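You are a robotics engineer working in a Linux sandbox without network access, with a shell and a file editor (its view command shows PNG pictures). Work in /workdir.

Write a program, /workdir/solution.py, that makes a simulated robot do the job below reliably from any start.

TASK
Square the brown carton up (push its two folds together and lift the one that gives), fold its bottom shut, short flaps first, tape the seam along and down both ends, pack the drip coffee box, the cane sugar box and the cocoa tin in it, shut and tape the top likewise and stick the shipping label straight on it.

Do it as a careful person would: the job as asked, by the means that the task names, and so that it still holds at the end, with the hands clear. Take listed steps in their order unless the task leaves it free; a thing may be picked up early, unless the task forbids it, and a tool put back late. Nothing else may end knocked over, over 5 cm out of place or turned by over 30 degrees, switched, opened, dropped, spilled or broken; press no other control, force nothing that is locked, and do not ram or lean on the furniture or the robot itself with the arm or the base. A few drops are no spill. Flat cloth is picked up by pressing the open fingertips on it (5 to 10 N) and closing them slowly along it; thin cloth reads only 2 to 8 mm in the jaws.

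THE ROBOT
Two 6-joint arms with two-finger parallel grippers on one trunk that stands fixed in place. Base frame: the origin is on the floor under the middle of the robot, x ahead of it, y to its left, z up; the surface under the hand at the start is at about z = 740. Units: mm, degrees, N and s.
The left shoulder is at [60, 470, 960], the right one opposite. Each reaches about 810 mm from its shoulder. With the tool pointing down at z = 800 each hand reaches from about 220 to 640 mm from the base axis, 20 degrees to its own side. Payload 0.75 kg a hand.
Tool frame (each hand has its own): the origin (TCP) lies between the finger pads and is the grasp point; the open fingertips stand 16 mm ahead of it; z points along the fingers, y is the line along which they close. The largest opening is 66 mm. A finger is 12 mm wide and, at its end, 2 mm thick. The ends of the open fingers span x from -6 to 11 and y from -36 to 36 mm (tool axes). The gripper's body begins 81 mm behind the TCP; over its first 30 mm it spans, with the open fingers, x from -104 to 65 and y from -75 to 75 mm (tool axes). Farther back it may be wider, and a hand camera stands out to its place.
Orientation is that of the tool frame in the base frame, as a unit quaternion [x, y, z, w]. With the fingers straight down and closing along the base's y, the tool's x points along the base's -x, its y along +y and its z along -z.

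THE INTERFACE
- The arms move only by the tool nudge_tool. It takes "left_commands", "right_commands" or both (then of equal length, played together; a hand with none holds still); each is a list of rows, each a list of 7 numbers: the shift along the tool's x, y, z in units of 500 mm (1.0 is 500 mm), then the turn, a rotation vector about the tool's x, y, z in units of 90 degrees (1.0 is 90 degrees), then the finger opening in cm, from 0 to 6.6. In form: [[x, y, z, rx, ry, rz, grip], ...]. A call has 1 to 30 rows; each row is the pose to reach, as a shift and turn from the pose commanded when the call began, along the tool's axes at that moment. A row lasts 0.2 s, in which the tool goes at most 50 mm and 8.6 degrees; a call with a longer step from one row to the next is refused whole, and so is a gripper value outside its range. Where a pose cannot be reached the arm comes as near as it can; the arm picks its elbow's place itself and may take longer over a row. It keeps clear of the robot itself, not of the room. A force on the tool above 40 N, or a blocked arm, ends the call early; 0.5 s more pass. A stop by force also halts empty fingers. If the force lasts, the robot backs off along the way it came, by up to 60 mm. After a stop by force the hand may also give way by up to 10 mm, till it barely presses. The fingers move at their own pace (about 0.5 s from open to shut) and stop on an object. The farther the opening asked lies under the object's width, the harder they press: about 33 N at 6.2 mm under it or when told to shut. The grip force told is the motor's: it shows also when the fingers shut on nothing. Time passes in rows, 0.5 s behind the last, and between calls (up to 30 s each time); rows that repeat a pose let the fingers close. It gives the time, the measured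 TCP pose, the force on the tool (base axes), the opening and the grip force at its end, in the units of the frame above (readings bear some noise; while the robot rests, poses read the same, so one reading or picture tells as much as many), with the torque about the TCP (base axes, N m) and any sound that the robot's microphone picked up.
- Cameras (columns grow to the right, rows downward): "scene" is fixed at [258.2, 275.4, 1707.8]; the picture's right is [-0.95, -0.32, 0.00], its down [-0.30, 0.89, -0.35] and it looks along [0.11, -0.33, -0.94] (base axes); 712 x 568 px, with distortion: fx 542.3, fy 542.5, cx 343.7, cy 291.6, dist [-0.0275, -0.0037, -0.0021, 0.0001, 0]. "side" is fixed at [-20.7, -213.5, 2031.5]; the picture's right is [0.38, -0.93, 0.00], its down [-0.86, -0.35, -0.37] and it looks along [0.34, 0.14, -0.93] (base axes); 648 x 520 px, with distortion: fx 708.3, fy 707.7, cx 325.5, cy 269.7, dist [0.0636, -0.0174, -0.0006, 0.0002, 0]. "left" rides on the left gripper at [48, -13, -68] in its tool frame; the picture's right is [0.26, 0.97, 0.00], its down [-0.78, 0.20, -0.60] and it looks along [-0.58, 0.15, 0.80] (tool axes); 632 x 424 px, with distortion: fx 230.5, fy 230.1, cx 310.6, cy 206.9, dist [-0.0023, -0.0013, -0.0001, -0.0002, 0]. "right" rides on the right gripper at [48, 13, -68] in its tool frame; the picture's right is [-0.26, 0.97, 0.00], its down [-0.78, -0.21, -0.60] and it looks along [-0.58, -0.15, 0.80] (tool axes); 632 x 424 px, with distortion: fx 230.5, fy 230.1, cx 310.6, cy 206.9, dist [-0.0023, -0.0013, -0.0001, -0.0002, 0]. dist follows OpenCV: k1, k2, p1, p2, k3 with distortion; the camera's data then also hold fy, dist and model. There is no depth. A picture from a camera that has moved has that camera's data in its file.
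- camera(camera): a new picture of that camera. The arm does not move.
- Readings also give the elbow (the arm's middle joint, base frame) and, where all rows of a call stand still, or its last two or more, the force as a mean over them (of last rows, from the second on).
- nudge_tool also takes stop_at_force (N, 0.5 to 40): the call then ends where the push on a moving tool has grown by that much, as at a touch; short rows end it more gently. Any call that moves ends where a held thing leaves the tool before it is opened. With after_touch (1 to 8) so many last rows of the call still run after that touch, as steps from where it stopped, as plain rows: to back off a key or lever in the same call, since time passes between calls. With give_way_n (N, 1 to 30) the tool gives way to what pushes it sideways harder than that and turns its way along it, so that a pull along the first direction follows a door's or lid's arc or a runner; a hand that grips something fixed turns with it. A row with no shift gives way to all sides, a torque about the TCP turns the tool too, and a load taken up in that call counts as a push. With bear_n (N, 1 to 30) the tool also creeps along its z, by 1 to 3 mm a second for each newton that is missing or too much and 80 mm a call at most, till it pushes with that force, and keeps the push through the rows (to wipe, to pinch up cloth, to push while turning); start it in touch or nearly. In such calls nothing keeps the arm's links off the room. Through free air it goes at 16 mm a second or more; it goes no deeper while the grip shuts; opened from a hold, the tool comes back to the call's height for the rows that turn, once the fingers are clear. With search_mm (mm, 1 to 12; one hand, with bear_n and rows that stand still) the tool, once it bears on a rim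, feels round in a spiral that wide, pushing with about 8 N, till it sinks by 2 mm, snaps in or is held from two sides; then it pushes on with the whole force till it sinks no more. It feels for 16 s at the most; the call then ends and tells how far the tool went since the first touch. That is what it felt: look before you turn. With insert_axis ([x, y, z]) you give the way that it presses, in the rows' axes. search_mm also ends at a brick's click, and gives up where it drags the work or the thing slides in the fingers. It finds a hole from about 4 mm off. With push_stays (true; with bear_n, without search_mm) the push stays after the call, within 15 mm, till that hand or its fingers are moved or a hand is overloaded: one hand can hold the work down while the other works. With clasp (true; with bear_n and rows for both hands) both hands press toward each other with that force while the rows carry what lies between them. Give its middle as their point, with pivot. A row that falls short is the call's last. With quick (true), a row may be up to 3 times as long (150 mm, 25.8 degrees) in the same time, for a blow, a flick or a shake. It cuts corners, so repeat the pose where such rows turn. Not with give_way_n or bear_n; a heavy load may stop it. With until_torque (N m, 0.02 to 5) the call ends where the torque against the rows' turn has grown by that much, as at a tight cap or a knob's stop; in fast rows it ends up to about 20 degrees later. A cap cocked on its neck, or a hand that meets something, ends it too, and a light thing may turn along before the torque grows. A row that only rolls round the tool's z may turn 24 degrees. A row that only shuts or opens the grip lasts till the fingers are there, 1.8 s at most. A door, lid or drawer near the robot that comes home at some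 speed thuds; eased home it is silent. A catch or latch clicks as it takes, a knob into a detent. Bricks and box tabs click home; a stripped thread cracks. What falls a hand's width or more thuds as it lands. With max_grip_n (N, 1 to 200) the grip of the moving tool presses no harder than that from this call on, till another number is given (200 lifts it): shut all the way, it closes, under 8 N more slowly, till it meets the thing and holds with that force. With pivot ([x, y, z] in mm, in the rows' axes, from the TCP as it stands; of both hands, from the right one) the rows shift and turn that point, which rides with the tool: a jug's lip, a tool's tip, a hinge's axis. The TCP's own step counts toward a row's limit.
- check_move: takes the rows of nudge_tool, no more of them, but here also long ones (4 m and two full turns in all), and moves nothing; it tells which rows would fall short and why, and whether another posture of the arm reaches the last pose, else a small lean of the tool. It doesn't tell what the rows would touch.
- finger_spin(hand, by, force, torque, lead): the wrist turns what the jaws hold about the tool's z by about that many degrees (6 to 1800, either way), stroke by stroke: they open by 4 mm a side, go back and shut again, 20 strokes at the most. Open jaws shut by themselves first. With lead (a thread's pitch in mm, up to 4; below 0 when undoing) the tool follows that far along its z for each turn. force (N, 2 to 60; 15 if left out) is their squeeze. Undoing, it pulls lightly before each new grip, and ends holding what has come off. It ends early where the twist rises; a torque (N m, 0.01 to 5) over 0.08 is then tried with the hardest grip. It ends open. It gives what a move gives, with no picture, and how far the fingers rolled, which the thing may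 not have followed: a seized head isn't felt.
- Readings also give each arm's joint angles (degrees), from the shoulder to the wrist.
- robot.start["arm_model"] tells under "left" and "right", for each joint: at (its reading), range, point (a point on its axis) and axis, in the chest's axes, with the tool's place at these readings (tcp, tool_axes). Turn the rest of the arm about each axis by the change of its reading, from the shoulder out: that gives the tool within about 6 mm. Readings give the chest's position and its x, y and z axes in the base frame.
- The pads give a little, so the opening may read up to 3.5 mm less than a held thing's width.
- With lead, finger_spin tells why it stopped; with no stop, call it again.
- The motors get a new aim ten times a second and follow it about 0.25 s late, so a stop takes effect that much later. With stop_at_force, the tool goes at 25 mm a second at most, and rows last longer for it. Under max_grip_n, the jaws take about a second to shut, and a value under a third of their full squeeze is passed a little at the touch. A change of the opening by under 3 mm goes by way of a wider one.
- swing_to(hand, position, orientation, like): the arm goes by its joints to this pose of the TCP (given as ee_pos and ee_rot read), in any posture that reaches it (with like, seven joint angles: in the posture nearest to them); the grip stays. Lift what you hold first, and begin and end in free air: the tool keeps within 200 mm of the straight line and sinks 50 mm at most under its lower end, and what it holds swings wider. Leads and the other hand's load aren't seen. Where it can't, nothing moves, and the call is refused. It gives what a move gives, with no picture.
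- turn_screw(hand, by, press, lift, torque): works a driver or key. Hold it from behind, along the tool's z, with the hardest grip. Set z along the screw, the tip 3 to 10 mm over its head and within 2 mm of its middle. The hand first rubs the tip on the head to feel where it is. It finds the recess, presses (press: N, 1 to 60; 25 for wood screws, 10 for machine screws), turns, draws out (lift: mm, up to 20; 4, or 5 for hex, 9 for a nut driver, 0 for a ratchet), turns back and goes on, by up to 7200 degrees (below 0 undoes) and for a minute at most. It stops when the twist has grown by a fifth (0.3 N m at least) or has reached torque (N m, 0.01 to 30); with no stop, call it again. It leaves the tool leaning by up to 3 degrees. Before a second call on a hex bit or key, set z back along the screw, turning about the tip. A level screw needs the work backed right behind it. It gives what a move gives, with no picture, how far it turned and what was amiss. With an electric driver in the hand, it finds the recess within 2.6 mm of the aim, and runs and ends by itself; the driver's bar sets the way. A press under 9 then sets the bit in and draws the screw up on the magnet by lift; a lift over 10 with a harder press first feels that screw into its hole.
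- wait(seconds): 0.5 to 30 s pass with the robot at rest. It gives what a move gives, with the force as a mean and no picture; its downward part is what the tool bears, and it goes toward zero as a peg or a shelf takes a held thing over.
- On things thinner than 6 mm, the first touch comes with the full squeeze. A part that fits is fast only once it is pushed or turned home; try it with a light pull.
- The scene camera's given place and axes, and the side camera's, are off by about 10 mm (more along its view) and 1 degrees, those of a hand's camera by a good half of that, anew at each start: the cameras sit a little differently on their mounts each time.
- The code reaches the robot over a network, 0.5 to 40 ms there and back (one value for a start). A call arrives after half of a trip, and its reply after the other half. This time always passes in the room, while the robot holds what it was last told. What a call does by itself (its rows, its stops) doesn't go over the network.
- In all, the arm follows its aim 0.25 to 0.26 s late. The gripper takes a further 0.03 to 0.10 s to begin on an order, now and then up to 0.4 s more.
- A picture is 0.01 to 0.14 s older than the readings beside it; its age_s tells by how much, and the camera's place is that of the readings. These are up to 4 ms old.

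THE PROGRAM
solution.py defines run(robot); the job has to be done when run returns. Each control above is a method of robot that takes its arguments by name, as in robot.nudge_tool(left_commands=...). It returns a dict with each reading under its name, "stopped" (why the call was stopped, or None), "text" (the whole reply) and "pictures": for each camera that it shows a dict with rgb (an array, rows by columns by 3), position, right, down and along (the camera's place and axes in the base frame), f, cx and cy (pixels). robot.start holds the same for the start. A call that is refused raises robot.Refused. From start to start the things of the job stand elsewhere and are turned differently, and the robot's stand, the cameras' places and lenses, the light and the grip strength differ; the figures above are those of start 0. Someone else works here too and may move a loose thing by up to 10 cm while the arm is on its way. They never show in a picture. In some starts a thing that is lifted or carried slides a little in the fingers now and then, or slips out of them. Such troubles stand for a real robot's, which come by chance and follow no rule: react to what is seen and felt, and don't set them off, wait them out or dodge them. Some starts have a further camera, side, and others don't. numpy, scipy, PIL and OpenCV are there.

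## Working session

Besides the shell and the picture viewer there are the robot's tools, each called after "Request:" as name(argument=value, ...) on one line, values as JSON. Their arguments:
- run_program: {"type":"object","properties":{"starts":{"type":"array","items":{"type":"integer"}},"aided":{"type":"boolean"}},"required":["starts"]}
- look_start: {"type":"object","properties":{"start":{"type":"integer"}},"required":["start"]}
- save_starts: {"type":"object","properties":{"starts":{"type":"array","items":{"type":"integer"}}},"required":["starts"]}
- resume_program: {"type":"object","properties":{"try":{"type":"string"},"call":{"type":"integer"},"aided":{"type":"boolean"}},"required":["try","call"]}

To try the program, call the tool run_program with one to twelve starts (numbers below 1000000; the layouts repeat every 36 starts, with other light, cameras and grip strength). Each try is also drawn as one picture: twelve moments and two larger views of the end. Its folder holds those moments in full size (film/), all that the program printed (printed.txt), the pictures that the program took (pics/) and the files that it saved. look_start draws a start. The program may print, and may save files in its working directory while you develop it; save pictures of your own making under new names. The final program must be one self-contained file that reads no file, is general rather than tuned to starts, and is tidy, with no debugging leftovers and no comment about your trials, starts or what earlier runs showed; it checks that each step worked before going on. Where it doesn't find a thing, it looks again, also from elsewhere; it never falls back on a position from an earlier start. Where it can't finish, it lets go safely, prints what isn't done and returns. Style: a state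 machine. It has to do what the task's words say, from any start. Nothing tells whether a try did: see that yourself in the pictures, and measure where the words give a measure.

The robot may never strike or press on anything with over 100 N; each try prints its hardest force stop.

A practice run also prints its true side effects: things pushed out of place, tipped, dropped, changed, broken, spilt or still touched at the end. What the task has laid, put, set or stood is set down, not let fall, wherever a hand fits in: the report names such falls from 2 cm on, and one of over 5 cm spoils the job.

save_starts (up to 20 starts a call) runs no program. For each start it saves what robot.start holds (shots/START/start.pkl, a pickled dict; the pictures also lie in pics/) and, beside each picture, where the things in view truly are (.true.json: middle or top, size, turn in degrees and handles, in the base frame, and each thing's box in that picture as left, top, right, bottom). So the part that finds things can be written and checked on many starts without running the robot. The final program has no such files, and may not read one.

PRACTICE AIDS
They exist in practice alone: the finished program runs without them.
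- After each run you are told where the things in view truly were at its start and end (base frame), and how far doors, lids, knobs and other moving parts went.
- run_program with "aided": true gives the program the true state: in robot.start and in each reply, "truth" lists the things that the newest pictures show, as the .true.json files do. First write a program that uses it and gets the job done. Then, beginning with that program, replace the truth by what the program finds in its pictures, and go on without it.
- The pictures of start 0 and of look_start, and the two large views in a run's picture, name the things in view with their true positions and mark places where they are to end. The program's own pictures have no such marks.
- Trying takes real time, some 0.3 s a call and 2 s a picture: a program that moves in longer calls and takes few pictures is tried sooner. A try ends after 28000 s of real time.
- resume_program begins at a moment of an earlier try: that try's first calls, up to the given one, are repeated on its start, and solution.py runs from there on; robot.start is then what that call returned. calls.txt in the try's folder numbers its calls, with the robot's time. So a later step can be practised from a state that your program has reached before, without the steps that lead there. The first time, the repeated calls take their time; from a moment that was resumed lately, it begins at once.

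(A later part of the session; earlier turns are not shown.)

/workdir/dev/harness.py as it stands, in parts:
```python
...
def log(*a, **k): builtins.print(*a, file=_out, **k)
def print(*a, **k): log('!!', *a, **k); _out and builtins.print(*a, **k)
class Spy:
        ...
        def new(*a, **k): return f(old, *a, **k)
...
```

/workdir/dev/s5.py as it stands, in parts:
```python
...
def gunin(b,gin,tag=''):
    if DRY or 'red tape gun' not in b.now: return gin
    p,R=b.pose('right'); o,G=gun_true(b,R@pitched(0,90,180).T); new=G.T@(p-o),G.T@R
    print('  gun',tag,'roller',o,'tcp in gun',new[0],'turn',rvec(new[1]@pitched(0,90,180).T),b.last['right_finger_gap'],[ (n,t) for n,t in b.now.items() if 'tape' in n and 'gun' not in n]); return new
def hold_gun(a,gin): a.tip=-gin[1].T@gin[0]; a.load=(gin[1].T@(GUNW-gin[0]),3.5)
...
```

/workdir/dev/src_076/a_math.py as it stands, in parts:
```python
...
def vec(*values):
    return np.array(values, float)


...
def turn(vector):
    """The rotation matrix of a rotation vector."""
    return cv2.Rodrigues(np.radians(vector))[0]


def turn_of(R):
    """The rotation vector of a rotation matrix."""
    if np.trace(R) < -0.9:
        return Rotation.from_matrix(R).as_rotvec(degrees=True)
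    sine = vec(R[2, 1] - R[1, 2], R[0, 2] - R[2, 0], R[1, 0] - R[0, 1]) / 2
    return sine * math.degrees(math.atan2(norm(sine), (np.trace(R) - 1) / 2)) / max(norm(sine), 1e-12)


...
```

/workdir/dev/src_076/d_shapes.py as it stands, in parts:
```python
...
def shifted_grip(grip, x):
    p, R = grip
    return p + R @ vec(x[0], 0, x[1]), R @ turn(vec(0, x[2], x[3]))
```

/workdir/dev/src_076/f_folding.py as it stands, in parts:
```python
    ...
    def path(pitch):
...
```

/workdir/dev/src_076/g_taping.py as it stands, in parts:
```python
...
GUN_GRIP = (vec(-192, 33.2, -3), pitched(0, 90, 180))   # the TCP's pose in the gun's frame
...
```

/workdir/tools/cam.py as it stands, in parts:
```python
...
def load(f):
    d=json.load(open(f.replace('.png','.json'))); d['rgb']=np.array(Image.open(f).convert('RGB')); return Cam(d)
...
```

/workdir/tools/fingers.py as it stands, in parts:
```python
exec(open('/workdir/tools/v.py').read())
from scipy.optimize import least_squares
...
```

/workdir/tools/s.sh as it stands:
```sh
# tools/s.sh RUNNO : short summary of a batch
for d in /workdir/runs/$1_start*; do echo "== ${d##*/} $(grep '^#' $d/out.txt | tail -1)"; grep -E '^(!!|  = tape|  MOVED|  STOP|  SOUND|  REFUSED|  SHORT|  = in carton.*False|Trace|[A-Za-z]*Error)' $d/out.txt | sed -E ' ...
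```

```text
truly, parts that move: brown carton left bottom flap turns from 90 (shut) to 0 (open) degrees: 0 at the start, 0 to 125.1 on the way, 89.7 at the end; brown carton front bottom flap turns from 90 (shut) to 0 (open) degrees: 0 at the start, 0 to 90.3 on the way, 90 at the end; brown carton left wall turns from 90 (shut) to 0 (open) degrees: 2 at the start, 2 to 135 on the way, 89.7 at the end; brown carton back bottom flap turns from 90 (shut) to 0 (open) degrees: 0 at the start, -1.5 to 90.3 on the way, 90 at the end; brown carton back wall turns from 90 (shut) to 0 (open) degrees: 178 at the start, 45 to 178 on the way, 90.3 at the end; brown carton right bottom flap turns from 90 (shut) to 0 (open) degrees: -0 at the start, -0 to 106 on the way, 89.7 at the end; brown carton right wall turns from 90 (shut) to 0 (open) degrees: 2 at the start, 2 to 135 on the way, 89.7 at the end; brown carton left top flap turns from 90 (shut) to 0 (open) degrees: 0 at the start, -52.5 to 104.3 on the way, 89.9 at the end
clear_table: the drip coffee box is not in the fingers
[ WARN:0@1026.649] global loadsave.cpp:1063 imwrite_ Unsupported depth image for selected encoder is fallbacked to CV_8U.

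start 157: the program ran to its end; ended at 1042 s after 699 calls; force stops 0; side effects: none; picture: runs/076_start157/film.png
truly, at the start (base frame, mm): brown carton middle [333.0, -170.0, 742.0], turned -78.0 degrees; drip coffee box middle [555.0, 1.0, 761.0], turned -6.0 degrees; brown carton inside top [289.0, -179.0, 818.0], turned -78.0 degrees; cane sugar box middle [426.0, 87.0, 755.0], turned -82.0 degrees; cocoa tin middle [295.0, 224.0, 760.0], turned -106.0 degrees; shipping label middle [587.0, 174.0, 815.0], turned -84.0 degrees; brown carton left wall middle [327.0, -140.0, 748.0], turned to 2.0 degrees (shut 90.0, open 0.0); brown carton left bottom flap middle [244.0, -158.0, 748.0], turned to 0.0 degrees (shut 90.0, open 0.0); brown carton front bottom flap middle [246.0, -188.0, 742.0], turned to 0.0 degrees (shut 90.0, open 0.0); brown carton left top flap middle [410.0, -123.0, 748.0], turned to 0.0 degrees (shut 90.0, open 0.0); brown carton front top flap middle [420.0, -151.0, 742.0], turned to 0.0 degrees (shut 90.0, open 0.0); brown carton back wall middle [364.0, -316.0, 751.0], turned to 178.0 degrees (shut 90.0, open 0.0); brown carton back bottom flap middle [277.0, -335.0, 751.0], turned to 0.0 degrees (shut 90.0, open 0.0); brown carton back top flap middle [451.0, -298.0, 751.0], turned to 0.0 degrees (shut 90.0, open 0.0)
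truly, at the end (base frame, mm): brown carton middle [431.0, 38.0, 792.0], turned -50.0 degrees; drip coffee box middle [342.0, 21.0, 768.0], turned -48.0 degrees; brown carton inside top [372.0, -11.0, 748.0], turned -50.0 degrees; cane sugar box middle [341.0, 22.0, 804.0], turned -49.0 degrees; cocoa tin middle [407.0, -51.0, 767.0], turned -85.0 degrees; shipping label middle [399.0, 19.0, 845.0], turned -140.0 degrees
truly, parts that move: brown carton left wall turns from 90 (shut) to 0 (open) degrees: 2 at the start, 2 to 135 on the way, 89.7 at the end; brown carton left bottom flap turns from 90 (shut) to 0 (open) degrees: 0 at the start, 0 to 122.4 on the way, 89.7 at the end; brown carton front bottom flap turns from 90 (shut) to 0 (open) degrees: 0 at the start, 0 to 90.3 on the way, 90 at the end; brown carton left top flap turns from 90 (shut) to 0 (open) degrees: 0 at the start, -53 to 104.3 on the way, 89.9 at the end; brown carton front top flap turns from 90 (shut) to 0 (open) degrees: 0 at the start, -50.9 to 90.3 on the way, 90.2 at the end; brown carton back wall turns from 90 (shut) to 0 (open) degrees: 178 at the start, 45 to 178 on the way, 90.3 at the end; brown carton back bottom flap turns from 90 (shut) to 0 (open) degrees: 0 at the start, 0 to 90.3 on the way, 90 at the end; brown carton back top flap turns from 90 (shut) to 0 (open) degrees: 0 at the start, -47.4 to 90.3 on the way, 89.7 at the end
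clear_table: stopped in row 9 (left hand): the held thing left the tool; the commanded pose is now the measured one
[ WARN:0@980.462] global loadsave.cpp:1063 imwrite_ Unsupported depth image for selected encoder is fallbacked to CV_8U.
tape: stopped in row 1 (right hand): the held thing left the tool; the commanded pose is now the measured one

start 158: the program ran to its end; ended at 983 s after 664 calls; force stops 0; side effects: none; picture: runs/076_start158/film.png
truly, at the start (base frame, mm): brown carton middle [450.0, -233.0, 742.0], turned -73.0 degrees; drip coffee box middle [377.0, -43.0, 761.0], turned -59.0 degrees; brown carton inside top [407.0, -246.0, 818.0], turned -73.0 degrees; cane sugar box middle [390.0, 131.0, 755.0], turned 124.0 degrees; cocoa tin middle [580.0, -39.0, 760.0], turned 51.0 degrees; shipping label middle [605.0, 122.0, 815.0], turned -55.0 degrees; brown carton back bottom flap middle [409.0, -403.0, 751.0], turned to 0.0 degrees (shut 90.0, open 0.0); brown carton back wall middle [494.0, -377.0, 751.0], turned to 178.0 degrees (shut 90.0, open 0.0); brown carton front bottom flap middle [365.0, -259.0, 742.0], turned to 0.0 degrees (shut 90.0, open 0.0); brown carton right bottom flap middle [421.0, -430.0, 744.0], turned to -0.0 degrees (shut 90.0, open 0.0); brown carton left bottom flap middle [360.0, -229.0, 748.0], turned to 0.0 degrees (shut 90.0, open 0.0); brown carton right wall middle [503.0, -406.0, 744.0], turned to 2.0 degrees (shut 90.0, open 0.0); brown carton left wall middle [441.0, -205.0, 748.0], turned to 2.0 degrees (shut 90.0, open 0.0); brown carton back top flap middle [579.0, -351.0, 751.0], turned to 0.0 degrees (shut 90.0, open 0.0); brown carton front top flap middle [535.0, -207.0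, 742.0], turned to 0.0 degrees (shut 90.0, open 0.0); brown carton left top flap middle [522.0, -180.0, 748.0], turned to 0.0 degrees (shut 90.0, open 0.0)
truly, at the end (base frame, mm): brown carton middle [450.0, 39.0, 792.0], turned -50.0 degrees; drip coffee box middle [362.0, 24.0, 768.0], turned -50.0 degrees; brown carton inside top [391.0, -10.0, 748.0], turned -50.0 degrees; cane sugar box middle [366.0, 24.0, 804.0], turned 130.0 degrees; cocoa tin middle [425.0, -46.0, 767.0], turned 67.0 degrees; shipping label middle [422.0, 17.0, 845.0], turned -141.0 degrees
truly, parts that move: brown carton back bottom flap turns from 90 (shut) to 0 (open) degrees: 0 at the start, -1.5 to 90.3 on the way, 90 at the end; brown carton back wall turns from 90 (shut) to 0 (open) degrees: 178 at the start, 45 to 178 on the way, 90.2 at the end; brown carton front bottom flap turns from 90 (shut) to 0 (open) degrees: 0 at the start, 0 to 90.3 on the way, 90.1 at the end; brown carton right bottom flap turns from 90 (shut) to 0 (open) degrees: -0 at the start, -0 to 110.1 on the way, 89.7 at the end; brown carton left bottom flap turns from 90 (shut) to 0 (open) degrees: 0 at the start, 0 to 123.6 on the way, 89.8 at the end; brown carton right wall turns from 90 (shut) to 0 (open) degrees: 2 at the start, 2 to 135 on the way, 89.8 at the end; brown carton left wall turns from 90 (shut) to 0 (open) degrees: 2 at the start, 2 to 135 on the way, 89.8 at the end; brown carton back top flap turns from 90 (shut) to 0 (open) degrees: 0 at the start, -46.2 to 90.3 on the way, 89.7 at the end
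[ WARN:0@996.397] global loadsave.cpp:1063 imwrite_ Unsupported depth image for selected encoder is fallbacked to CV_8U.
```

```bash
cd /workdir; tools/s.sh 076 | grep -v "MOVED\|clearing" | cut -c1-150 | head -110
```

```text
== 076_start144 # 651 end t=958 real=1606
 STOP 73 in row 9 (left hand): the held thing left the tool; the commanded pose is now the measured o
!! clear_table: stopped in row 9 (left hand): the held thing left the tool; the commanded pose is now the meas
 STOP 82 in row 9 (left hand): the held thing left the tool; the commanded pose is now the measured o
!! clear_table: stopped in row 9 (left hand): the held thing left the tool; the commanded pose is now the meas
 = tape 27 26 29 59 53 53 54 53 52 52 52 50 48 43 37
 = tape 14 16 17 59 53 54 54 53 53 52 50 50 32 32 33
== 076_start145 # 696 end t=1032 real=1783
 = tape 18 18 20 61 52 53 53 53 51 51 51 50 37 33 30
 STOP 388 in row 8 (left hand): the held thing left the tool; the commanded pose is now the measured o
!! pack: stopped in row 8 (left hand): the held thing left the tool; the commanded pose is now the measured on
 = in carton cane sugar box False [-316. 218. 755.] yaw 55
 SOUND 431 thud
 STOP 431 in row 16 (left hand): the held thing left the tool; the commanded pose is now the measured 
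!! pack: stopped in row 16 (left hand): the held thing left the tool; the commanded pose is now the measured o
 = in carton cocoa tin False [-226. 141. 760.] yaw 86
 = tape 17 17 19 59 51 52 52 51 51 49 49 49 27 26 24
== 076_start146 # 648 end t=994 real=1648
 = tape 11 13 14 61 50 51 51 49 48 49 48 49 26 24 21
 = tape 18 18 20 56 49 50 51 50 48 47 47 49 24 22 20
== 076_start147 # 624 end t=922 real=1547
 = tape 28 26 27 57 55 56 56 56 56 56 55 51 66 57 51
 = tape 10 13 16 62 55 55 56 56 56 54 52 50 57 54 49
== 076_start149 # 653 end t=980 real=1648
 = tape 13 14 16 10 52 51 51 51 51 51 51 48 45 34 33
 REFUSED 333 it found no way there; nothing moved
 = tape 14 16 16 56 50 51 51 51 51 50 49 49 30 27 24
== 076_start151 # 436 end t=592 real=1125
!! tape: the roller did not find the carton
!! tape: a place is out of the right arm's reach
 REFUSED 367 it found no way there; nothing moved
 STOP 368 (right hand): the force on the tool passed its limit at 40 N (the readings are from after th
!! check_gun: stopped (right hand): the force on the tool passed its limit at 40 N (the readings are from afte
 REFUSED 369 it found no way there; nothing moved
 STOP 370 (right hand): the force on the tool passed its limit at 40 N (the readings are from after th
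!! check_gun: stopped (right hand): the force on the tool passed its limit at 40 N (the readings are from afte
== 076_start152 # 660 end t=997 real=1669
 = tape 34 34 37 11 52 52 52 52 50 52 51 48 69 58 54
 = tape 14 17 20 60 50 51 52 51 51 49 48 49 56 53 51
== 076_start153 # 771 end t=1131 real=2041
 STOP 73 in row 11 (left hand): the held thing left the tool; the commanded pose is now the measured 
!! clear_table: stopped in row 11 (left hand): the held thing left the tool; the commanded pose is now the mea
 = tape 41 40 39 60 58 57 56 53 52 55 55 54 3 3 3
 = tape 28 25 25 60 53 53 53 53 53 52 52 49 39 34 30
 = tape 13 16 17 59 52 53 53 53 53 51 51 51 27 26 26
== 076_start155 # 661 end t=985 real=1652
 STOP 85 in row 9 (left hand): the held thing left the tool; the commanded pose is now the measured o
!! clear_table: stopped in row 9 (left hand): the held thing left the tool; the commanded pose is now the meas
 = tape 29 30 31 60 52 52 52 52 51 51 50 49 29 25 23
 = tape 21 22 26 56 51 52 52 51 51 50 49 52 27 24 25
== 076_start156 # 644 end t=955 real=1695
!! clear_table: the drip coffee box is not in the fingers
 = tape 23 22 22 44 52 52 53 52 53 53 53 51 43 39 37
 = tape 15 17 20 58 52 54 53 52 52 52 51 52 33 31 30
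== 076_start157 # 699 end t=1042 real=1755
 STOP 87 in row 9 (left hand): the held thing left the tool; the commanded pose is now the measured o
!! clear_table: stopped in row 9 (left hand): the held thing left the tool; the commanded pose is now the meas
 = tape 13 14 19 62 52 52 52 51 51 51 50 50 31 30 25
 STOP 485 in row 1 (right hand): the held thing left the tool; the commanded pose is now the measured 
!! tape: stopped in row 1 (right hand): the held thing left the tool; the commanded pose is now the measured o
 = tape 14 14 16 60 51 52 54 52 51 51 50 50 28 26 24
== 076_start158 # 664 end t=983 real=1656
 = tape 33 33 35 8 53 54 54 54 54 52 51 50 62 58 56
 = tape 16 17 19 57 52 53 54 53 53 51 51 52 56 52 46
```

```bash
cd /workdir && grep -n '^#\|^!!' runs/076_start151/out.txt | cut -c1-140 | head -30
```

```text
1:# 0 calibrate t=0 real=0
8:# 55 survey t=63 real=117
23:# 64 clear_table t=71 real=131
37:# 77 clear_table t=92 real=168
51:# 90 clear_table t=115 real=208
65:# 103 clear_table t=138 real=247
66:# 103 lay_out t=138 real=247
81:# 121 square t=165 real=287
102:# 143 stand_up t=202 real=357
118:# 167 shut t=235 real=417
141:# 200 check_flaps t=308 real=537
146:# 209 hold t=318 real=553
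153:# 215 tape t=325 real=564
237:!! tape: the roller did not find the carton
248:# 282 check_gun t=422 real=810
252:# 286 check_tape t=425 real=815
255:# 292 check_flaps t=431 real=824
258:# 298 hold t=436 real=831
265:# 304 tape t=443 real=842
357:!! tape: a place is out of the right arm's reach
359:!! clearing the hands: a place is out of the right arm's reach
362:!! clearing the hands: a place is out of the right arm's reach
363:# 366 check_gun t=525 real=1006
367:!! check_gun: stopped (right hand): the force on the tool passed its limit at 40 N (the readings are from after the stop); the commanded
369:!! clearing the hands: a place is out of the right arm's reach
371:!! clearing the hands: a place is out of the right arm's reach
372:# 368 check_gun t=526 real=1008
375:!! check_gun: stopped (right hand): the force on the tool passed its limit at 40 N (the readings are from after the stop); the commanded
377:!! clearing the hands: a place is out of the right arm's reach
379:!! clearing the hands: a place is out of the right arm's reach
```

```bash
cd /workdir && sed -n '1,8p;141,366p' runs/076_start151/out.txt | grep -v '^ *m[0-9]* r \[' | tr -s ' ' | cut -c1-130
```

```text
# 0 calibrate t=0 real=0
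 find [5] card q 0.99 [ 478.1 -172.8 -95.7] 0.0s
 = flat [ 478.1 -172.8 -95.7] err [-18.2 11.5 5.3]
 fit [9, 12, 16, 20, 24, 28, 33, 36, 40, 44, 48, 52] q 0.94 [ 498.3 -183.1 -101.2]
 cal left [ 1.4 -0.1 -0.1 -3.6 -1.1 -1.6] [ 5.7 -8. -2.8 -0.2 0. 0.6]
 cal right [ 0.4 -0.2 -0.1 -1.6 -0.7 5.5] [-9.3 -1.9 18.6 0.2 1. 0.5]
 find [55] card q 0.98 [ 492.2 -189.3 -100.6] 0.0s
# 55 survey t=63 real=117
# 200 check_flaps t=308 real=537
 m202 l [ 284 70 1160] e[0 1 2] F[ 1 0 -3] g66 bbf=52 fbf=52 lbf=87 rbf=87
 find [204, 209] card q 0.97 [375.1 -62.4 -58.4 -0.3 80.2 82.9 49.6 51.9 -1.5 -0.5 0.1 -1.5] 0.1s
 = carton [375.1 -62.4 -58.6] flaps [80 83 50 52] err [ 5.5 -0. ] -0.5 z 866 bbf=52 fbf=52 lbf=87 rbf=87
# 209 hold t=318 real=553
 enter 209 left room 14 option [0] [59 16 89 0 30 0]
 m211 l [355 -28 996] e[ 0 1 -2] F[ 0 -2 1] g66 bbf=52 fbf=52 lbf=87 rbf=87
 m212 l [354 -28 948] e[0 0 0] F[ 0 -1 4] g66 bbf=61 fbf=62 lbf=88 rbf=88
 m213 l [356 -29 924] e[2 0 3] F[-1 0 14] g66 
 find [215] card q 0.98 [374.9 -61.8 -58.2 -0.5 90. 90. 90. 100.7 0. -0.6 -0.4 0. ] 0.0s
 = carton [374.9 -61.8 -58.4] flaps [90 90 90 90] err [5.3 0.5] -0.4 z 866 
# 215 tape t=325 real=564
 enter 215 right room 14 option [0] [-11 21 94 0 64 155]
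 find [219] red q 0.94 [ 449.3 -561.3 13.7] 0.0s
 = gun [ 449.3 -561.3] err [ 5.5 -1. ] -0.3
 enter 219 right room 14 option [0] [-11 21 94 0 64 155]
 fit [229] q 0.84 [-1.9 4.3 -1.1 -0.8]
 t232 true -126 67 v 1 psi 144 est -123 66 want -126 65 145 0 0 gap 21.8
 fit [234] q 0.29 [-1.7 1.1 8.9 6.1]
 t235 true -162 -46 v -25 psi 169 est -157 -46 want -156 -48 170 0 0 gap 21.8
 t236 true -137 -49 v -27 psi 169 est -131 -49 want -132 -48 170 0 0 gap 21.8
 t237 true -123 -49 v -25 psi 170 est -116 -49 want -120 -48 170 2 0 gap 21.8
 t238 true -122 -47 v -25 psi 170 est -121 -49 want -120 -48 170 2 0 gap 21.8
 t239 true -122 -47 v -25 psi 170 est -120 -49 want -120 -48 170 4 -1 gap 21.8
 t240 true -122 -42 v -25 psi 169 est -120 -41 want -120 -40 170 4 -1 gap 21.8
 t241 true -122 -35 v -26 psi 169 est -121 -34 want -120 -32 170 4 -1 gap 21.8
 t242 true -123 -25 v -29 psi 169 est -119 -24 want -120 -24 170 4 -1 gap 21.8
 t243 true -124 -18 v -34 psi 169 est -120 -15 want -120 -16 170 4 -1 gap 21.8
 t244 true -124 -11 v -46 psi 169 est -116 -7 want -120 -8 170 4 -1 gap 21.5
 t245 true -119 10 v -50 psi 169 est -109 25 want -114 24 170 0 0 gap 21.5
 fit [247] q 0.31 [-8.2 2. -1.7 -4.1]
 t248 true -163 -62 v -41 psi 168 est -156 -46 want -156 -48 170 0 0 gap 21.5
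 t249 true -138 -64 v -43 psi 169 est -131 -50 want -132 -48 170 0 0 gap 21.5
 t250 true -122 -65 v -42 psi 168 est -115 -48 want -120 -48 170 2 0 gap 21.5
 t251 true -123 -64 v -44 psi 169 est -121 -47 want -120 -48 170 2 0 gap 21.5
 t252 true -122 -65 v -59 psi 168 est -112 -54 want -120 -48 170 6 -1 gap 22.2
 t253 true -120 -51 v -53 psi 170 est -111 -37 want -120 -40 170 6 -1 gap 22.1
 t254 true -120 -47 v -47 psi 169 est -112 -33 want -120 -32 170 6 -1 gap 22.1
 t255 true -120 -40 v -43 psi 169 est -111 -27 want -120 -24 170 6 -1 gap 22.1
 t256 true -122 -33 v -41 psi 168 est -110 -19 want -120 -16 170 6 -1 gap 22.1
 t257 true -134 -19 v -35 psi 168 est -115 23 want -114 24 170 0 0 gap 22.1
 t258 true -144 4 v -35 psi 125 est -105 25 want -108 24 140 0 0 gap 22.1
 fit [260] q 0.28 [-7.3 3.6 5.1 2.3]
 t261 true -130 27 v -5 psi 85 est -95 28 want -100 26 98 0 0 gap 21.9
 t262 true -133 20 v -5 psi 84 est -98 22 want -100 19 98 0 0 gap 21.9
 t263 true -132 2 v -11 psi 84 est -97 3 want -100 12 98 0 4 gap 21.9
 t264 true -147 23 v -2 psi 84 est -110 25 want -108 26 98 0 0 gap 21.9
 t265 true -123 25 v -8 psi 85 est -98 27 want -100 26 98 0 0 gap 21.9
 t266 true -124 3 v -13 psi 84 est -97 3 want -100 12 98 0 4 gap 21.9
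 t267 true -124 -5 v -13 psi 84 est -97 3 want -100 12 98 0 4 gap 21.9
 t268 true -125 -15 v -11 psi 84 est -98 3 want -100 12 98 0 4 gap 21.9
 t269 true -126 -25 v -9 psi 84 est -99 2 want -100 12 98 0 4 gap 21.9
 t270 true -126 -35 v -8 psi 84 est -99 2 want -100 12 98 0 4 gap 21.9
!! tape: the roller did not find the carton
 t271 true -126 -31 v -5 psi 84 est -100 17 want -100 18 98 0 0 gap 21.9
 t272 true -191 -0 v 3 psi 107 est -171 61 want -170 60 120 0 0 gap 21.9
 m279 l [ 348 -11 1029] e[3 2 0] F[ 0 1 -2] g66 bbf=53 fbf=53 lw=88
# 282 check_gun t=422 real=810
 find [286] red q 0.96 [ 447.9 -560.6 13.9] 0.0s
 = pose hub up [ 447.9 -560.6] 14 true [440.0, -560.0, 769.0] 14.0 0
# 286 check_tape t=425 real=815
 find [289, 292] card q 0.88 [354.6 -34.3 -66.8 -3.1 90. 90. 53.3 90. -0.3 -1.6 0. -1.3] 0.4s
 = carton [354.6 -34.3 -68.3] flaps [90 90 53 90] err [4.6 2.6] -2.5 z 866 bbf=53 fbf=53 lw=88
# 292 check_flaps t=431 real=824
 find [295, 298] card q 0.93 [354.3 -36.8 -66.7 -2.8 90. 90. 52.1 95.4 -1.6 0.5 -0.8 0. ] 0.1s
 = carton [354.3 -36.8 -68.1] flaps [90 90 52 90] err [4.3 0. ] -2.2 z 866 bbf=53 fbf=53 lw=88
# 298 hold t=436 real=831
 enter 298 left room 14 option [0] [59 10 98 0 27 0]
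 m300 l [339 1 997] e[ 0 1 -1] F[ 0 -1 1] g66 bbf=53 fbf=53 lw=88
 m301 l [340 1 948] e[0 0 0] F[0 0 5] g66 bbf=62 fbf=62 lw=88
 m302 l [343 2 924] e[4 1 3] F[-2 3 14] g66 lw=87
 find [304] card q 0.98 [354.8 -37.3 -66.5 -2.9 90. 90. 90. 89.2 0. 0.6 -0.8 0. ] 0.0s
 = carton [354.8 -37.3 -67.9] flaps [90 90 90 89] err [4.9 0.4] -1.8 z 866 lw=87
# 304 tape t=443 real=842
 enter 304 right room 14 option [0] [-11 21 95 0 64 155]
 find [308] red q 0.95 [ 449.8 -560. 13.8] 0.0s
 = gun [ 449.8 -560. ] err [ 4.9 -0.7] -0.2
 enter 308 right room 14 option [0] [-11 21 94 0 64 155]
 fit [319] q 0.79 [-1.8 3.1 -0.8 -0.8]
 t322 true -125 63 v -0 psi 144 est -123 65 want -126 65 145 0 0 gap 21.7
 fit [324] q 0.78 [-3.8 -0. 0.4 -0.3]
 t325 true -161 -47 v -1 psi 170 est -158 -48 want -156 -48 170 0 0 gap 21.7
 t326 true -134 -51 v -3 psi 169 est -131 -50 want -132 -48 170 0 0 gap 21.7
 t327 true -120 -50 v -2 psi 169 est -118 -49 want -120 -48 170 2 0 gap 21.7
 t328 true -120 -50 v -2 psi 169 est -120 -48 want -120 -48 170 2 0 gap 21.7
 t329 true -121 -50 v 0 psi 169 est -120 -47 want -120 -48 170 4 -1 gap 21.7 rip
 t330 true -120 -43 v 0 psi 170 est -121 -42 want -120 -40 170 4 -1 gap 21.7
 t331 true -120 -34 v -2 psi 169 est -120 -33 want -120 -32 170 4 -1 gap 21.7 rip
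 t332 true -120 -28 v -2 psi 169 est -121 -25 want -120 -24 170 4 -1 gap 21.7
 t333 true -120 -19 v -1 psi 169 est -120 -17 want -120 -16 170 4 -1 gap 21.7 rip
 t334 true -120 -10 v -2 psi 169 est -120 -9 want -120 -8 170 4 -1 gap 21.7
 t335 true -119 3 v -2 psi 170 est -119 4 want -120 0 170 4 -1 gap 21.7
 t336 true -112 11 v -6 psi 170 est -114 12 want -120 8 170 4 -1 gap 21.7
 t337 true -115 25 v -1 psi 169 est -115 23 want -114 24 170 0 0 gap 21.7
 t338 true -105 26 v -0 psi 140 est -107 25 want -108 24 140 0 0 gap 21.7
 fit [340] q 0.77 [-3.9 0.1 -0.1 -1.2]
 t341 true -96 30 v 1 psi 98 est -101 28 want -100 26 98 0 0 gap 21.7
 t342 true -94 24 v 2 psi 99 est -100 21 want -100 19 98 0 0 gap 21.7
 t343 true -94 12 v 0 psi 98 est -100 10 want -100 12 98 0 4 gap 21.7
 t344 true -94 12 v 0 psi 98 est -100 9 want -100 12 98 0 4 gap 21.7 rip
 t345 true -93 12 v 2 psi 99 est -100 11 want -100 12 98 0 4 gap 21.7
 t346 true -73 13 v 3 psi 91 est -80 12 want -80 12 90 0 5 gap 21.8 rip
 t347 true -52 13 v 3 psi 91 est -61 12 want -60 12 90 0 5 gap 21.7 rip
 t348 true -30 13 v -1 psi 91 est -39 12 want -40 12 90 0 5 gap 21.7 rip
 t349 true -12 13 v 2 psi 91 est -20 12 want -20 12 90 0 5 gap 21.7
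 m350 l [336 17 952] e[ 2 3 -1] F[ 3 -4 0] g66 lw=87
 m351 l [410 -16 939] e[-2 -2 1] F[-7 5 0] g0 lw=87
 m352 l [408 -17 925] e[-5 -3 3] F[ 3 -1 16] g0 lw=87
 t353 true 7 12 v 2 psi 81 est -0 13 want 0 12 79 0 5 gap 21.8 rip
 t354 true 29 13 v 1 psi 70 est 21 13 want 20 12 69 0 5 gap 21.8
 t355 true 50 12 v 2 psi 59 est 41 13 want 40 12 58 0 5 gap 21.8 rip
 t356 true 66 13 v 3 psi 47 est 61 12 want 60 12 48 0 5 gap 21.8 rip
 t357 true 84 11 v 3 psi 37 est 77 12 want 78 12 38 0 5 gap 21.9 rip
 t358 true 87 12 v 4 psi 37 est 82 12 want 84 12 38 0 4 gap 21.9
 t359 true 91 11 v 6 psi 38 est 84 12 want 90 12 38 0 4 gap 21.9
 t360 true 91 12 v 10 psi 38 est 88 12 want 96 12 38 0 4 gap 21.9 rip
 t361 true 96 13 v 14 psi 39 est 93 13 want 102 12 38 0 4 gap 21.8
 t362 true 102 11 v 17 psi 40 est 97 13 want 108 12 38 0 4 gap 21.8
 t363 true 130 -9 v 14 psi 47 est 89 23 want 114 12 38 0 4 gap 23.4
!! tape: a place is out of the right arm's reach
!! clearing the hands: a place is out of the right arm's reach
 m364 l [ 426 5 1029] e[1 2 4] F[-9 6 -2] g0 lw=87
!! clearing the hands: a place is out of the right arm's reach
# 366 check_gun t=525 real=1006
 REFUSED 367 it found no way there; nothing moved
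 MOVED 368 brown carton [279. -65. 866.] -> [299. -92. 866.]
 STOP 368 (right hand): the force on the tool passed its limit at 40 N (the readings are from after th
```

```bash
cd /workdir && python3 -c "
from PIL import Image
import glob
fs=['runs/076_start151/see_%04d.jpg'%n for n in (229,234,247,324)]
ims=[Image.open(f) for f in fs]
W=Image.new('RGB',(ims[0].width*2,ims[0].height*2))
for k,i in enumerate(ims): W.paste(i,((k%2)*ims[0].width,(k//2)*ims[0].height))
W.save('/tmp/a.png')
"; cat tools/v.py; sed -n 1,135p src/c_vision.py
```

```text
import json,glob,pickle,sys,time,os
from PIL import Image
for f in sorted(glob.glob('/workdir/src/[a-h]_*.py')): exec(open(f).read())
np.set_printoptions(precision=1,suppress=True,linewidth=170)
sys.path.insert(0,'/workdir/tools'); from layout import things
def shot(f):
    d=json.load(open(f.replace('.png','.json'))); d['rgb']=np.array(Image.open(f).convert('RGB')); return d
def pic(f,slack=LOOSE_CAMERA_SLACK):
    d=shot(f); u,_,vt=np.linalg.svd(np.column_stack([d['right'],d['down'],d['along']])); return Picture(d,vec(*d['position']),u@vt,slack)
def draw(p,shape,s,k=0,col=(0,255,0),im=None):
    im=np.clip(p.rgb-4,0,255).astype('u1')[...,::-1].copy() if im is None else im
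    for q in p.silhouette(shape.hulls(s.x),None if s.nudges is None else s.nudges[k]): cv2.polylines(im,[(np.clip(q,-2000,2000)*16).round().astype('i4')],True,col,1,cv2.LINE_AA,4)
    return im
def sheet(ims,cols,scale=1,f='/workdir/view/m.png'):
    h=max(i.shape[0] for i in ims); w=max(i.shape[1] for i in ims); ims=[cv2.copyMakeBorder(i,0,h-i.shape[0],0,w-i.shape[1],0) for i in ims]; ims+=[ims[0]*0]*(-len(ims)%cols)
    cv2.imwrite(f,cv2.resize(np.vstack([np.hstack(ims[i:i+cols]) for i in range(0,len(ims),cols)]),None,fx=scale,fy=scale,interpolation=cv2.INTER_AREA))
def runpic(run,n):
    L,P=pickle.load(open(f'/workdir/runs/{run}/log.pkl','rb')); P={k:(p,R) for k,p,R in P}; ns=[k for k,name,_ in L if name=='camera']
    f=sorted(glob.glob(f'/workdir/runs/{run}/pics/*.png'),key=lambda f:int(os.path.basename(f).split('_')[0]))[ns.index(n)-len(ns)]
    p=Picture(shot(f),*P[n],CAMERA_SLACK); p.n=n; return p
def truth(run,n):
    T={}
    for k,_,r in pickle.load(open(f'/workdir/runs/{run}/log.pkl','rb'))[0]:
        t=r.get('truth') or []; t=t['things'] if isinstance(t,dict) else t
        if k<=n: T.update({x['name']:x for x in t})
    return T
def runhands(run,n):
    """Hands with the calibration and the readings of call n"""
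    L=pickle.load(open(f'/workdir/runs/{run}/log.pkl','rb'))[0]; r={}
    for k,_,x in L:
        if k<=n: r.update(x)
    h=Hands(type('R',(),dict(start=r))); f=sorted(glob.glob(f'/workdir/runs/{run}/state_*.pkl'),key=os.path.getmtime)[-1]
    for a,b in zip(h.arms,pickle.load(open(f,'rb'))[0][2]['hands'][1]): a.zero,a.mount=b[2]['zero'],b[2]['mount']
    return h
# ------------------------------------------------------------------------------------------------ vision

# Colours in the plane of log(R/G), log(B/G): the range of hue and the least strength.
COLOURS = {"card": (-70, -38, 0.2), "yellow": (-100, -69, 0.3), "red": (-24, 20, 0.25),
           "teal": (160, 203, 0.2)}
CAMERA_SLACK = vec(1.5, 1.5, 1.5, .2, .2, .2)
LOOSE_CAMERA_SLACK = vec(10, 10, 10, 2, 2, 2)
MOUNT_SPREAD = vec(5, 5, 5, .4, .4, .4)
ARM_SPREAD = vec(.7, .7, .5, 1.6, 1.3, 2.2, .4, .4, .4, .2, .2, .2)   # joint offsets, and what is left of the mount

# colour: what it is seen by; hulls(x): its convex parts for the unknowns x (place, heading and maybe more);
# spread: how far each unknown may be from the guess; period: the turn after which it looks the same.
Shape = namedtuple("Shape", "colour hulls spread period")
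Sighting = namedtuple("Sighting", "shape x quality nudges")


def read_off(image, pixels):
    """An image's values at a grid of sub-pixel places."""
    return cv2.remap(image, pixels.astype("f4"), None, cv2.INTER_LINEAR, None, cv2.BORDER_REPLICATE)


class Picture:
    """An undistorted picture, split into brightness, hue and colour strength, with its camera's pose."""

    def __init__(self, shot, p, R, slack):
        self.p, self.R, self.slack = p, R, slack
        self.focal, self.centre = vec(shot["f"], shot.get("fy", shot["f"])), vec(shot["cx"], shot["cy"])
        lens = np.array([[self.focal[0], 0, self.centre[0]], [0, self.focal[1], self.centre[1]], [0, 0, 1]])
        rgb = cv2.undistort(np.asarray(shot["rgb"]), lens, vec(*shot.get("dist", [0] * 5)))
        self.rgb = cv2.GaussianBlur(rgb.astype("f4"), (0, 0), 0.7) + 4
        self.value = self.rgb.max(2)
        chroma = np.log(self.rgb[..., ::2] / self.rgb[..., 1:2])
        grey = (self.value > 80) & (self.value < 250) & (np.linalg.norm(chroma - (-.04, .01), axis=2) < .2)
        self.grey = np.median(self.value[grey]) if grey.sum() > 500 else 160
        if grey.sum() > 500:
            chroma -= np.median(chroma[grey], axis=0)
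        self.hue = np.degrees(np.arctan2(chroma[..., 1], chroma[..., 0]))
        self.strength = np.hypot(chroma[..., 0], chroma[..., 1])
        self.plain = (self.value > .5 * self.grey) & (self.strength < .2)
        self.found = {}

    def remounted(self, tool_axes, mount):
        self.p, self.R = self.p + tool_axes @ mount[:3], turn(tool_axes @ mount[3:]) @ self.R
        return self

    def project(self, points, nudge=None):
        """Pixels of points; nudge shifts and turns the camera."""
        p, R = (self.p, self.R) if nudge is None else (self.p + nudge[:3], turn(nudge[3:]) @ self.R)
        local = (points - p) @ R
        return local[:, :2] / np.maximum(local[:, 2:], 15) * self.focal + self.centre

    def on_plane(self, pixel, z):
        ray = self.R @ vec(*((pixel - self.centre) / self.focal), 1)
        return self.p + ray * (z - self.p[2]) / min(ray[2], -0.05)

    def sample(self, mask, points, nudge=None):
        """The mask's values at points; those outside the picture read False."""
        column, row = self.project(points, nudge).round().astype(int).T
        inside = (row >= 0) & (row < mask.shape[0]) & (column >= 0) & (column < mask.shape[1])
        return inside & mask[row * inside, column * inside].astype(bool)

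    def mask(self, colour):
        if colour in ("light", "white"):
            return self.plain & (self.value > min(248, self.grey * (.8 if colour == "light" else 1.15)))
        low, high, least = COLOURS[colour]
        return ((self.hue - low) % 360 < high - low) & (self.strength > least) & (self.value > 28)

    def blobs(self, colour):
        """The outer contours of a colour's patches, the largest first."""
        if colour not in self.found:
            mask = cv2.morphologyEx(self.mask(colour).astype("u1"), cv2.MORPH_CLOSE, np.ones((3, 3), "u1"))
            contours, nesting = cv2.findContours(mask, cv2.RETR_CCOMP, cv2.CHAIN_APPROX_NONE)
            outer = [c[:, 0] for k, c in enumerate(contours) if nesting[0, k, 3] < 0 and cv2.contourArea(c) > 60]
            self.found[colour] = sorted(outer, key=cv2.contourArea, reverse=True)
        return self.found[colour]

    def filled(self, polygons):
        image = np.zeros(self.value.shape, "u1")
        for polygon in polygons:
            cv2.fillPoly(image, [np.clip(polygon, -9999, 9999).round().astype("i4")], 1)
        return image.astype(bool)

    def silhouette(self, hulls, nudge=None):
        return [cv2.convexHull(self.project(hull, nudge).astype("f4"))[:, 0] for hull in hulls]

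    def edges(self, blobs, colour, convex):
        """Sub-pixel points on the blobs' contours, and whether each is sure to be the thing's own edge."""
        points = np.vstack(blobs).astype(float)
        tangents = np.vstack([np.roll(blob, 3, 0) - np.roll(blob, -3, 0) for blob in blobs])
        keep = (points > 3).all(1) & (points < vec(*self.value.shape[::-1]) - 4).all(1) & tangents.any(1)
        if convex:
            keep &= edge_distance(points, [points])[0] > -1.5
        keep = np.flatnonzero(keep)
        keep = keep[::max(1, len(keep) // 250)]
        if not len(keep):
            return np.zeros((0, 2)), np.zeros(0, bool)
        normals = tangents[keep, ::-1] * (1, -1) / np.linalg.norm(tangents[keep], axis=1)[:, None]
        offsets = np.arange(-3, 4.1, 0.5)
        probes = points[keep, None] + normals[:, None] * offsets[:, None]
        profile = read_off(self.rgb, probes)
        beyond = profile[:, -1]
        change = beyond - profile[:, 0]
        share = ((beyond[:, None] - profile) * change[:, None]).sum(2) / np.maximum((change ** 2).sum(1), 1)[:, None]
        depth = offsets[0] - 0.25 + 0.5 * np.clip(share, 0, 1).sum(1)
        column, row = np.clip(probes[:, -1].round().astype(int), 0, np.array(self.value.shape[::-1]) - 1).T
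        sharp = np.ptp(np.log(beyond / profile[:, 0]), axis=1) > 0.12      # not a colour that fades into a highlight
        own = self.plain[row, column] & sharp | (colour in ("light", "white"))
        return points[keep] + normals * depth[:, None], own


def edge_distance(points, corner_sets):
    """Signed distances of points from a union of convex hulls, with the two corners and the normal of the edge
    that each belongs to (the corners are numbered through all the sets)."""
    best, first = np.full(len(points), np.inf), 0
    ends, normals = np.zeros((len(points), 2), int), np.zeros((len(points), 2))
    for corners in corner_sets:
        ring = cv2.convexHull(corners.astype("f4"), returnPoints=False)[:, 0]
        pairs = np.column_stack([ring, np.roll(ring, -1)])
        sides = corners[pairs[:, 1]] - corners[ring]
        outward = sides[:, ::-1] * (1, -1) / np.maximum(np.hypot(*sides.T), 1e-6)[:, None]
        distances = points @ outward.T - (corners[ring] * outward).sum(1)
        side, distance = distances.argmax(1), distances.max(1)
        nearer = distance < best
        best[nearer], ends[nearer], normals[nearer] = distance[nearer], first + pairs[side[nearer]], outward[side[nearer]]
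        first += len(corners)
    return best, ends, normals


def blobs_on(picture, shape, x):
    """The patches of the shape's colour that touch its silhouette; of a convex shape only those mostly within it."""
    hulls = shape.hulls(x)
    expected = picture.filled(picture.silhouette(hulls))
    return [blob for blob in picture.blobs(shape.colour)
            if (picture.filled([blob]) & expected).sum() > (.3 if len(hulls) == 1 else .1) * cv2.contourArea(blob)]
```

View /tmp/a.png

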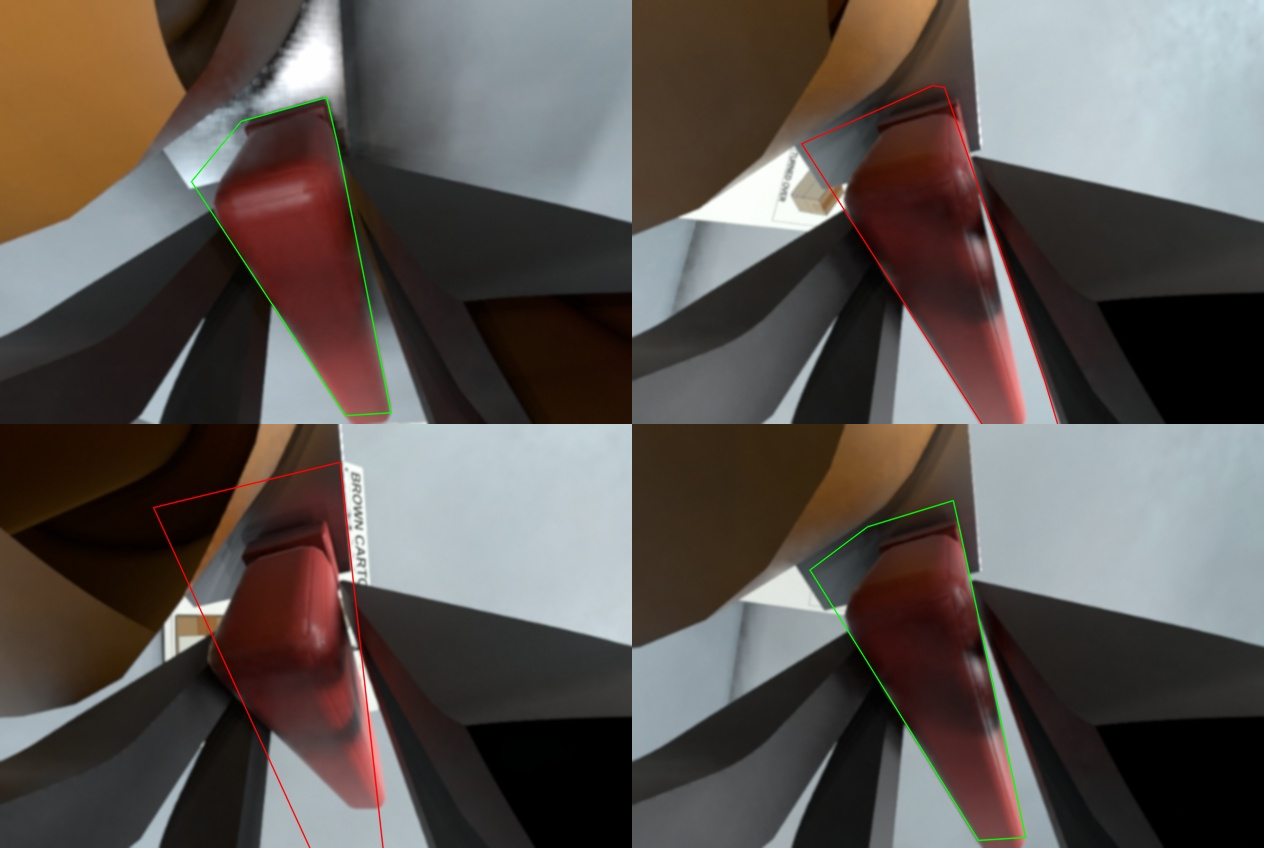

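```bash
cd /workdir && grep -n "TapeRun, 'go'" -A10 dev/harness.py | cut -c1-400; nproc; python3 - <<'E'
import pickle
g=pickle.load(open('/workdir/runs/076_start151/grips.pkl','rb'))
print(g[1])
E
```

```text
114:@hook(TapeRun, 'go')
115-def _(old, s, *keys, **k):
116-    n = len(s.hands.sounds); r = old(s, *keys, **k); log(f'   t{SPY.n}', true_roller(s), 'est %.0f %.0f' % tuple(s.place), 'want', *np.round(s.key).astype(int), 'gap %.1f' % s.hands.gap(s.arm), *s.hands.sounds[n:]); return r
117-@hook(Scene, 'see_tape')
118-def _(old, s):
119-    r = old(s); log('  = tape', *(f'{100 * x:.0f}' for x in r)); return r
120-@hook(Eyes, 'snap')
121-def _(old, s, arm):
122-    global LAST; LAST = old(s, arm); return LAST
123-@hook(Scene, 'in_carton')
124-def _(old, s, name):
2
(234, (array([-193.91825002,   33.2       ,   -7.25772187]), array([[ 1.00000000e+00,  1.22464680e-16,  6.12323400e-17],
       [ 1.22464680e-16, -1.00000000e+00,  0.00000000e+00],
       [ 6.12323400e-17,  7.49879891e-33, -1.00000000e+00]])), array([-1.73918161,  1.05518886,  8.92078307,  6.05888193]), (array([ 537.19697918, -314.96471166, 1068.97369233]), array([[-0.42978139, -0.30543963,  0.84970264],
       [ 0.69499625,  0.48885534,  0.52725769],
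       [-0.57642707,  0.8171457 ,  0.00217847]])), {'name': 'red tape gun', 'centre': [513.0, -292.0, 1026.0], 'size': [307.0, 125.0, 58.0], 'yaw': 121.0, 'tilt': 90, 'foot_top_z': [886.0, 1166.0], 'handles': [[547.0, -348.0, 1094.0]]})
```

```bash
cd /workdir && grep -n "def true_roller" -A14 dev/harness.py | cut -c1-300
```

```text
106:def true_roller(s):
107-    g = SPY.now.get('red tape gun')
108-    if not g: return ''
109-    from scipy.optimize import least_squares
110-    c, h = vec(*g['centre']), vec(*g['handles'][0]); G0 = s.hands.where(s.arm).R @ GUN_GRIP[1].T
111-    G = turn(least_squares(lambda x: np.r_[c + turn(x) @ G0 @ vec(-93.3, -17.2, 0) - h, 100 * ((turn(x) @ G0)[:, 2] @ G0[:, 1])], np.zeros(3)).x) @ G0
112-    t = true_carton(); u = toward(s.box.heading + wrap(t[3] - s.box.heading, 180)); o = c + G @ vec(141.5, -50.5, 0) - t[:3] - 52 * Z
113-    return 'true %.0f %.0f v %.0f psi %.0f' % (-o @ u, o[2], o @ np.cross(Z, u), math.degrees(math.atan2(-G[2, 0], G[:, 0] @ u)))
114-@hook(TapeRun, 'go')
115-def _(old, s, *keys, **k):
116-    n = len(s.hands.sounds); r = old(s, *keys, **k); log(f'   t{SPY.n}', true_roller(s), 'est %.0f %.0f' % tuple(s.place), 'want', *np.round(s.key).astype(int), 'gap %.1f' % s.hands.gap(s.arm), *s.hands.sounds[n:]); return r
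117-@hook(Scene, 'see_tape')
118-def _(old, s):
119-    r = old(s); log('  = tape', *(f'{100 * x:.0f}' for x in r)); return r
120-@hook(Eyes, 'snap')
```

```bash
cd /workdir && cat > tools/gripset.py <<'E'
exec(open('/workdir/tools/v.py').read())
from scipy.optimize import least_squares
out=[]
for d in sorted(glob.glob('/workdir/runs/07[02356789]_*'))+sorted(glob.glob('/workdir/runs/060_*')):
    if not os.path.exists(d+'/grips.pkl'): continue
    G=pickle.load(open(d+'/grips.pkl','rb')); L,P=pickle.load(open(d+'/log.pkl','rb')); P={k:(p,R) for k,p,R in P}; ns=[k for k,name,_ in L if name=='camera']
    fs=sorted(glob.glob(d+'/pics/*.png'),key=lambda f:int(os.path.basename(f).split('_')[0]))
    if len(fs)<len(ns): print('few',d); continue
    gaps={k:r.get('right_finger_gap') for k,_,r in L}
    for n,grip,r,(hp,hR),g in G:
        if not g: continue
        c,h=vec(*g['centre']),vec(*g['handles'][0]); G0=hR@GUN_GRIP[1].T
        Gm=turn(least_squares(lambda x: np.r_[c+turn(x)@G0@vec(-93.3,-17.2,0)-h,100*((turn(x)@G0)[:,2]@G0[:,1])],np.zeros(3)).x)@G0
        roller=hR.T@(c+Gm@vec(141.5,-50.5,0)-hp)
        first=bool(np.allclose(grip[0],GUN_GRIP[0]))
        out.append(dict(run=os.path.basename(d),n=n,grip=grip,r=r,hand=(hp,hR),roller=roller,f=fs[ns.index(n)-len(ns)],cam=P[n],first=first,gap=gaps[n-1],lean=math.degrees(math.asin(-Gm[2,0])),turn=turn_of((GUN_GRIP[1]).T@(Gm.T@hR))))
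pickle.dump(out,open('/workdir/dev/gripset.pkl','wb')); print(len(out))
E
time python3 tools/gripset.py; python3 - <<'E'
exec(open('/workdir/tools/v.py').read())
S=pickle.load(open('/workdir/dev/gripset.pkl','rb'))
for s in S:
    g=shifted_grip(s['grip'],s['r']*(1,1,1,0)); e=-g[1].T@g[0]-s['roller']
    s['e']=e
    if not s['first'] and abs(e[2])>14: print(s['run'],s['n'],e,s['r'],s['turn'],s['gap'],round(s['lean']))
E=np.array([s['e'] for s in S if not s['first']]); print(E.mean(0),E.std(0))
T=np.array([s['turn'] for s in S if not s['first']]); print(np.percentile(T,[0,2,16,50,84,98,100],axis=0))
E
```

```text
few /workdir/runs/070_start20
few /workdir/runs/070_start21
few /workdir/runs/070_start23
few /workdir/runs/070_start26
few /workdir/runs/070_start27
few /workdir/runs/070_start30
few /workdir/runs/070_start31
few /workdir/runs/070_start32
few /workdir/runs/070_start34
few /workdir/runs/070_start36
few /workdir/runs/070_start38
few /workdir/runs/070_start39
few /workdir/runs/072_start27
few /workdir/runs/072_start32
few /workdir/runs/072_start37
few /workdir/runs/072_start40
few /workdir/runs/072_start41
few /workdir/runs/072_start42
few /workdir/runs/072_start43
few /workdir/runs/072_start44
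few /workdir/runs/072_start45
few /workdir/runs/072_start46
few /workdir/runs/072_start47
few /workdir/runs/072_start48
few /workdir/runs/073_start27
few /workdir/runs/073_start32
few /workdir/runs/073_start42
few /workdir/runs/073_start49
few /workdir/runs/073_start50
few /workdir/runs/073_start51
few /workdir/runs/073_start52
few /workdir/runs/073_start53
few /workdir/runs/073_start54
few /workdir/runs/073_start55
few /workdir/runs/073_start58
few /workdir/runs/073_start80
few /workdir/runs/060_start0
few /workdir/runs/060_start11
few /workdir/runs/060_start13
few /workdir/runs/060_start15
few /workdir/runs/060_start16
few /workdir/runs/060_start17
few /workdir/runs/060_start19
few /workdir/runs/060_start24
few /workdir/runs/060_start25
few /workdir/runs/060_start28
few /workdir/runs/060_start35
few /workdir/runs/060_start9
201
075_start60 523 [ -1.8   1.8 -19.4] [-1.6 -0.1 -4.8 -1.2] [-0.   0.4  1.4] 21.8 24
075_start61 523 [  5.8 -14.   16.6] [-5.8 -3.2  7.4  0.3] [-0.   5.9  0.5] 21.7 29
075_start61 536 [ -3.1 -14.1  52.2] [-6.   3.7 12.1  2.1] [-0.1  6.2  1. ] 21.9 9
075_start61 573 [ -2.4  19.6 -30.6] [-8.   8.5 -6.3  4.3] [-0.  -1.8 -0. ] 21.7 21
076_start151 234 [ 1.6  0.2 29.9] [-1.7  1.1  8.9  6.1] [-0.   0.3  0.4] 21.8 36
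076_start151 247 [11.5  5.5 47.3] [-8.2  2.  -1.7 -4.1] [ 0.1 -8.1  1.3] 21.5 11
076_start151 260 [ 5.4 41.4 78.2] [-7.3  3.6  5.1  2.3] [  0.2 -13.9   1.9] 22.1 48
[2.4 2.2 3.1] [ 3.7  6.6 10.6]
[[ -0.3 -13.9  -0.4]
 [ -0.1  -1.8  -0.2]
 [ -0.    1.    0.1]
 [ -0.    2.6   0.6]
 [ -0.    4.    1.5]
 [  0.    6.3   5.3]
 [  0.2   8.9   8.2]]
real	0m11.665s
user	0m9.406s
sys	0m0.425s
```

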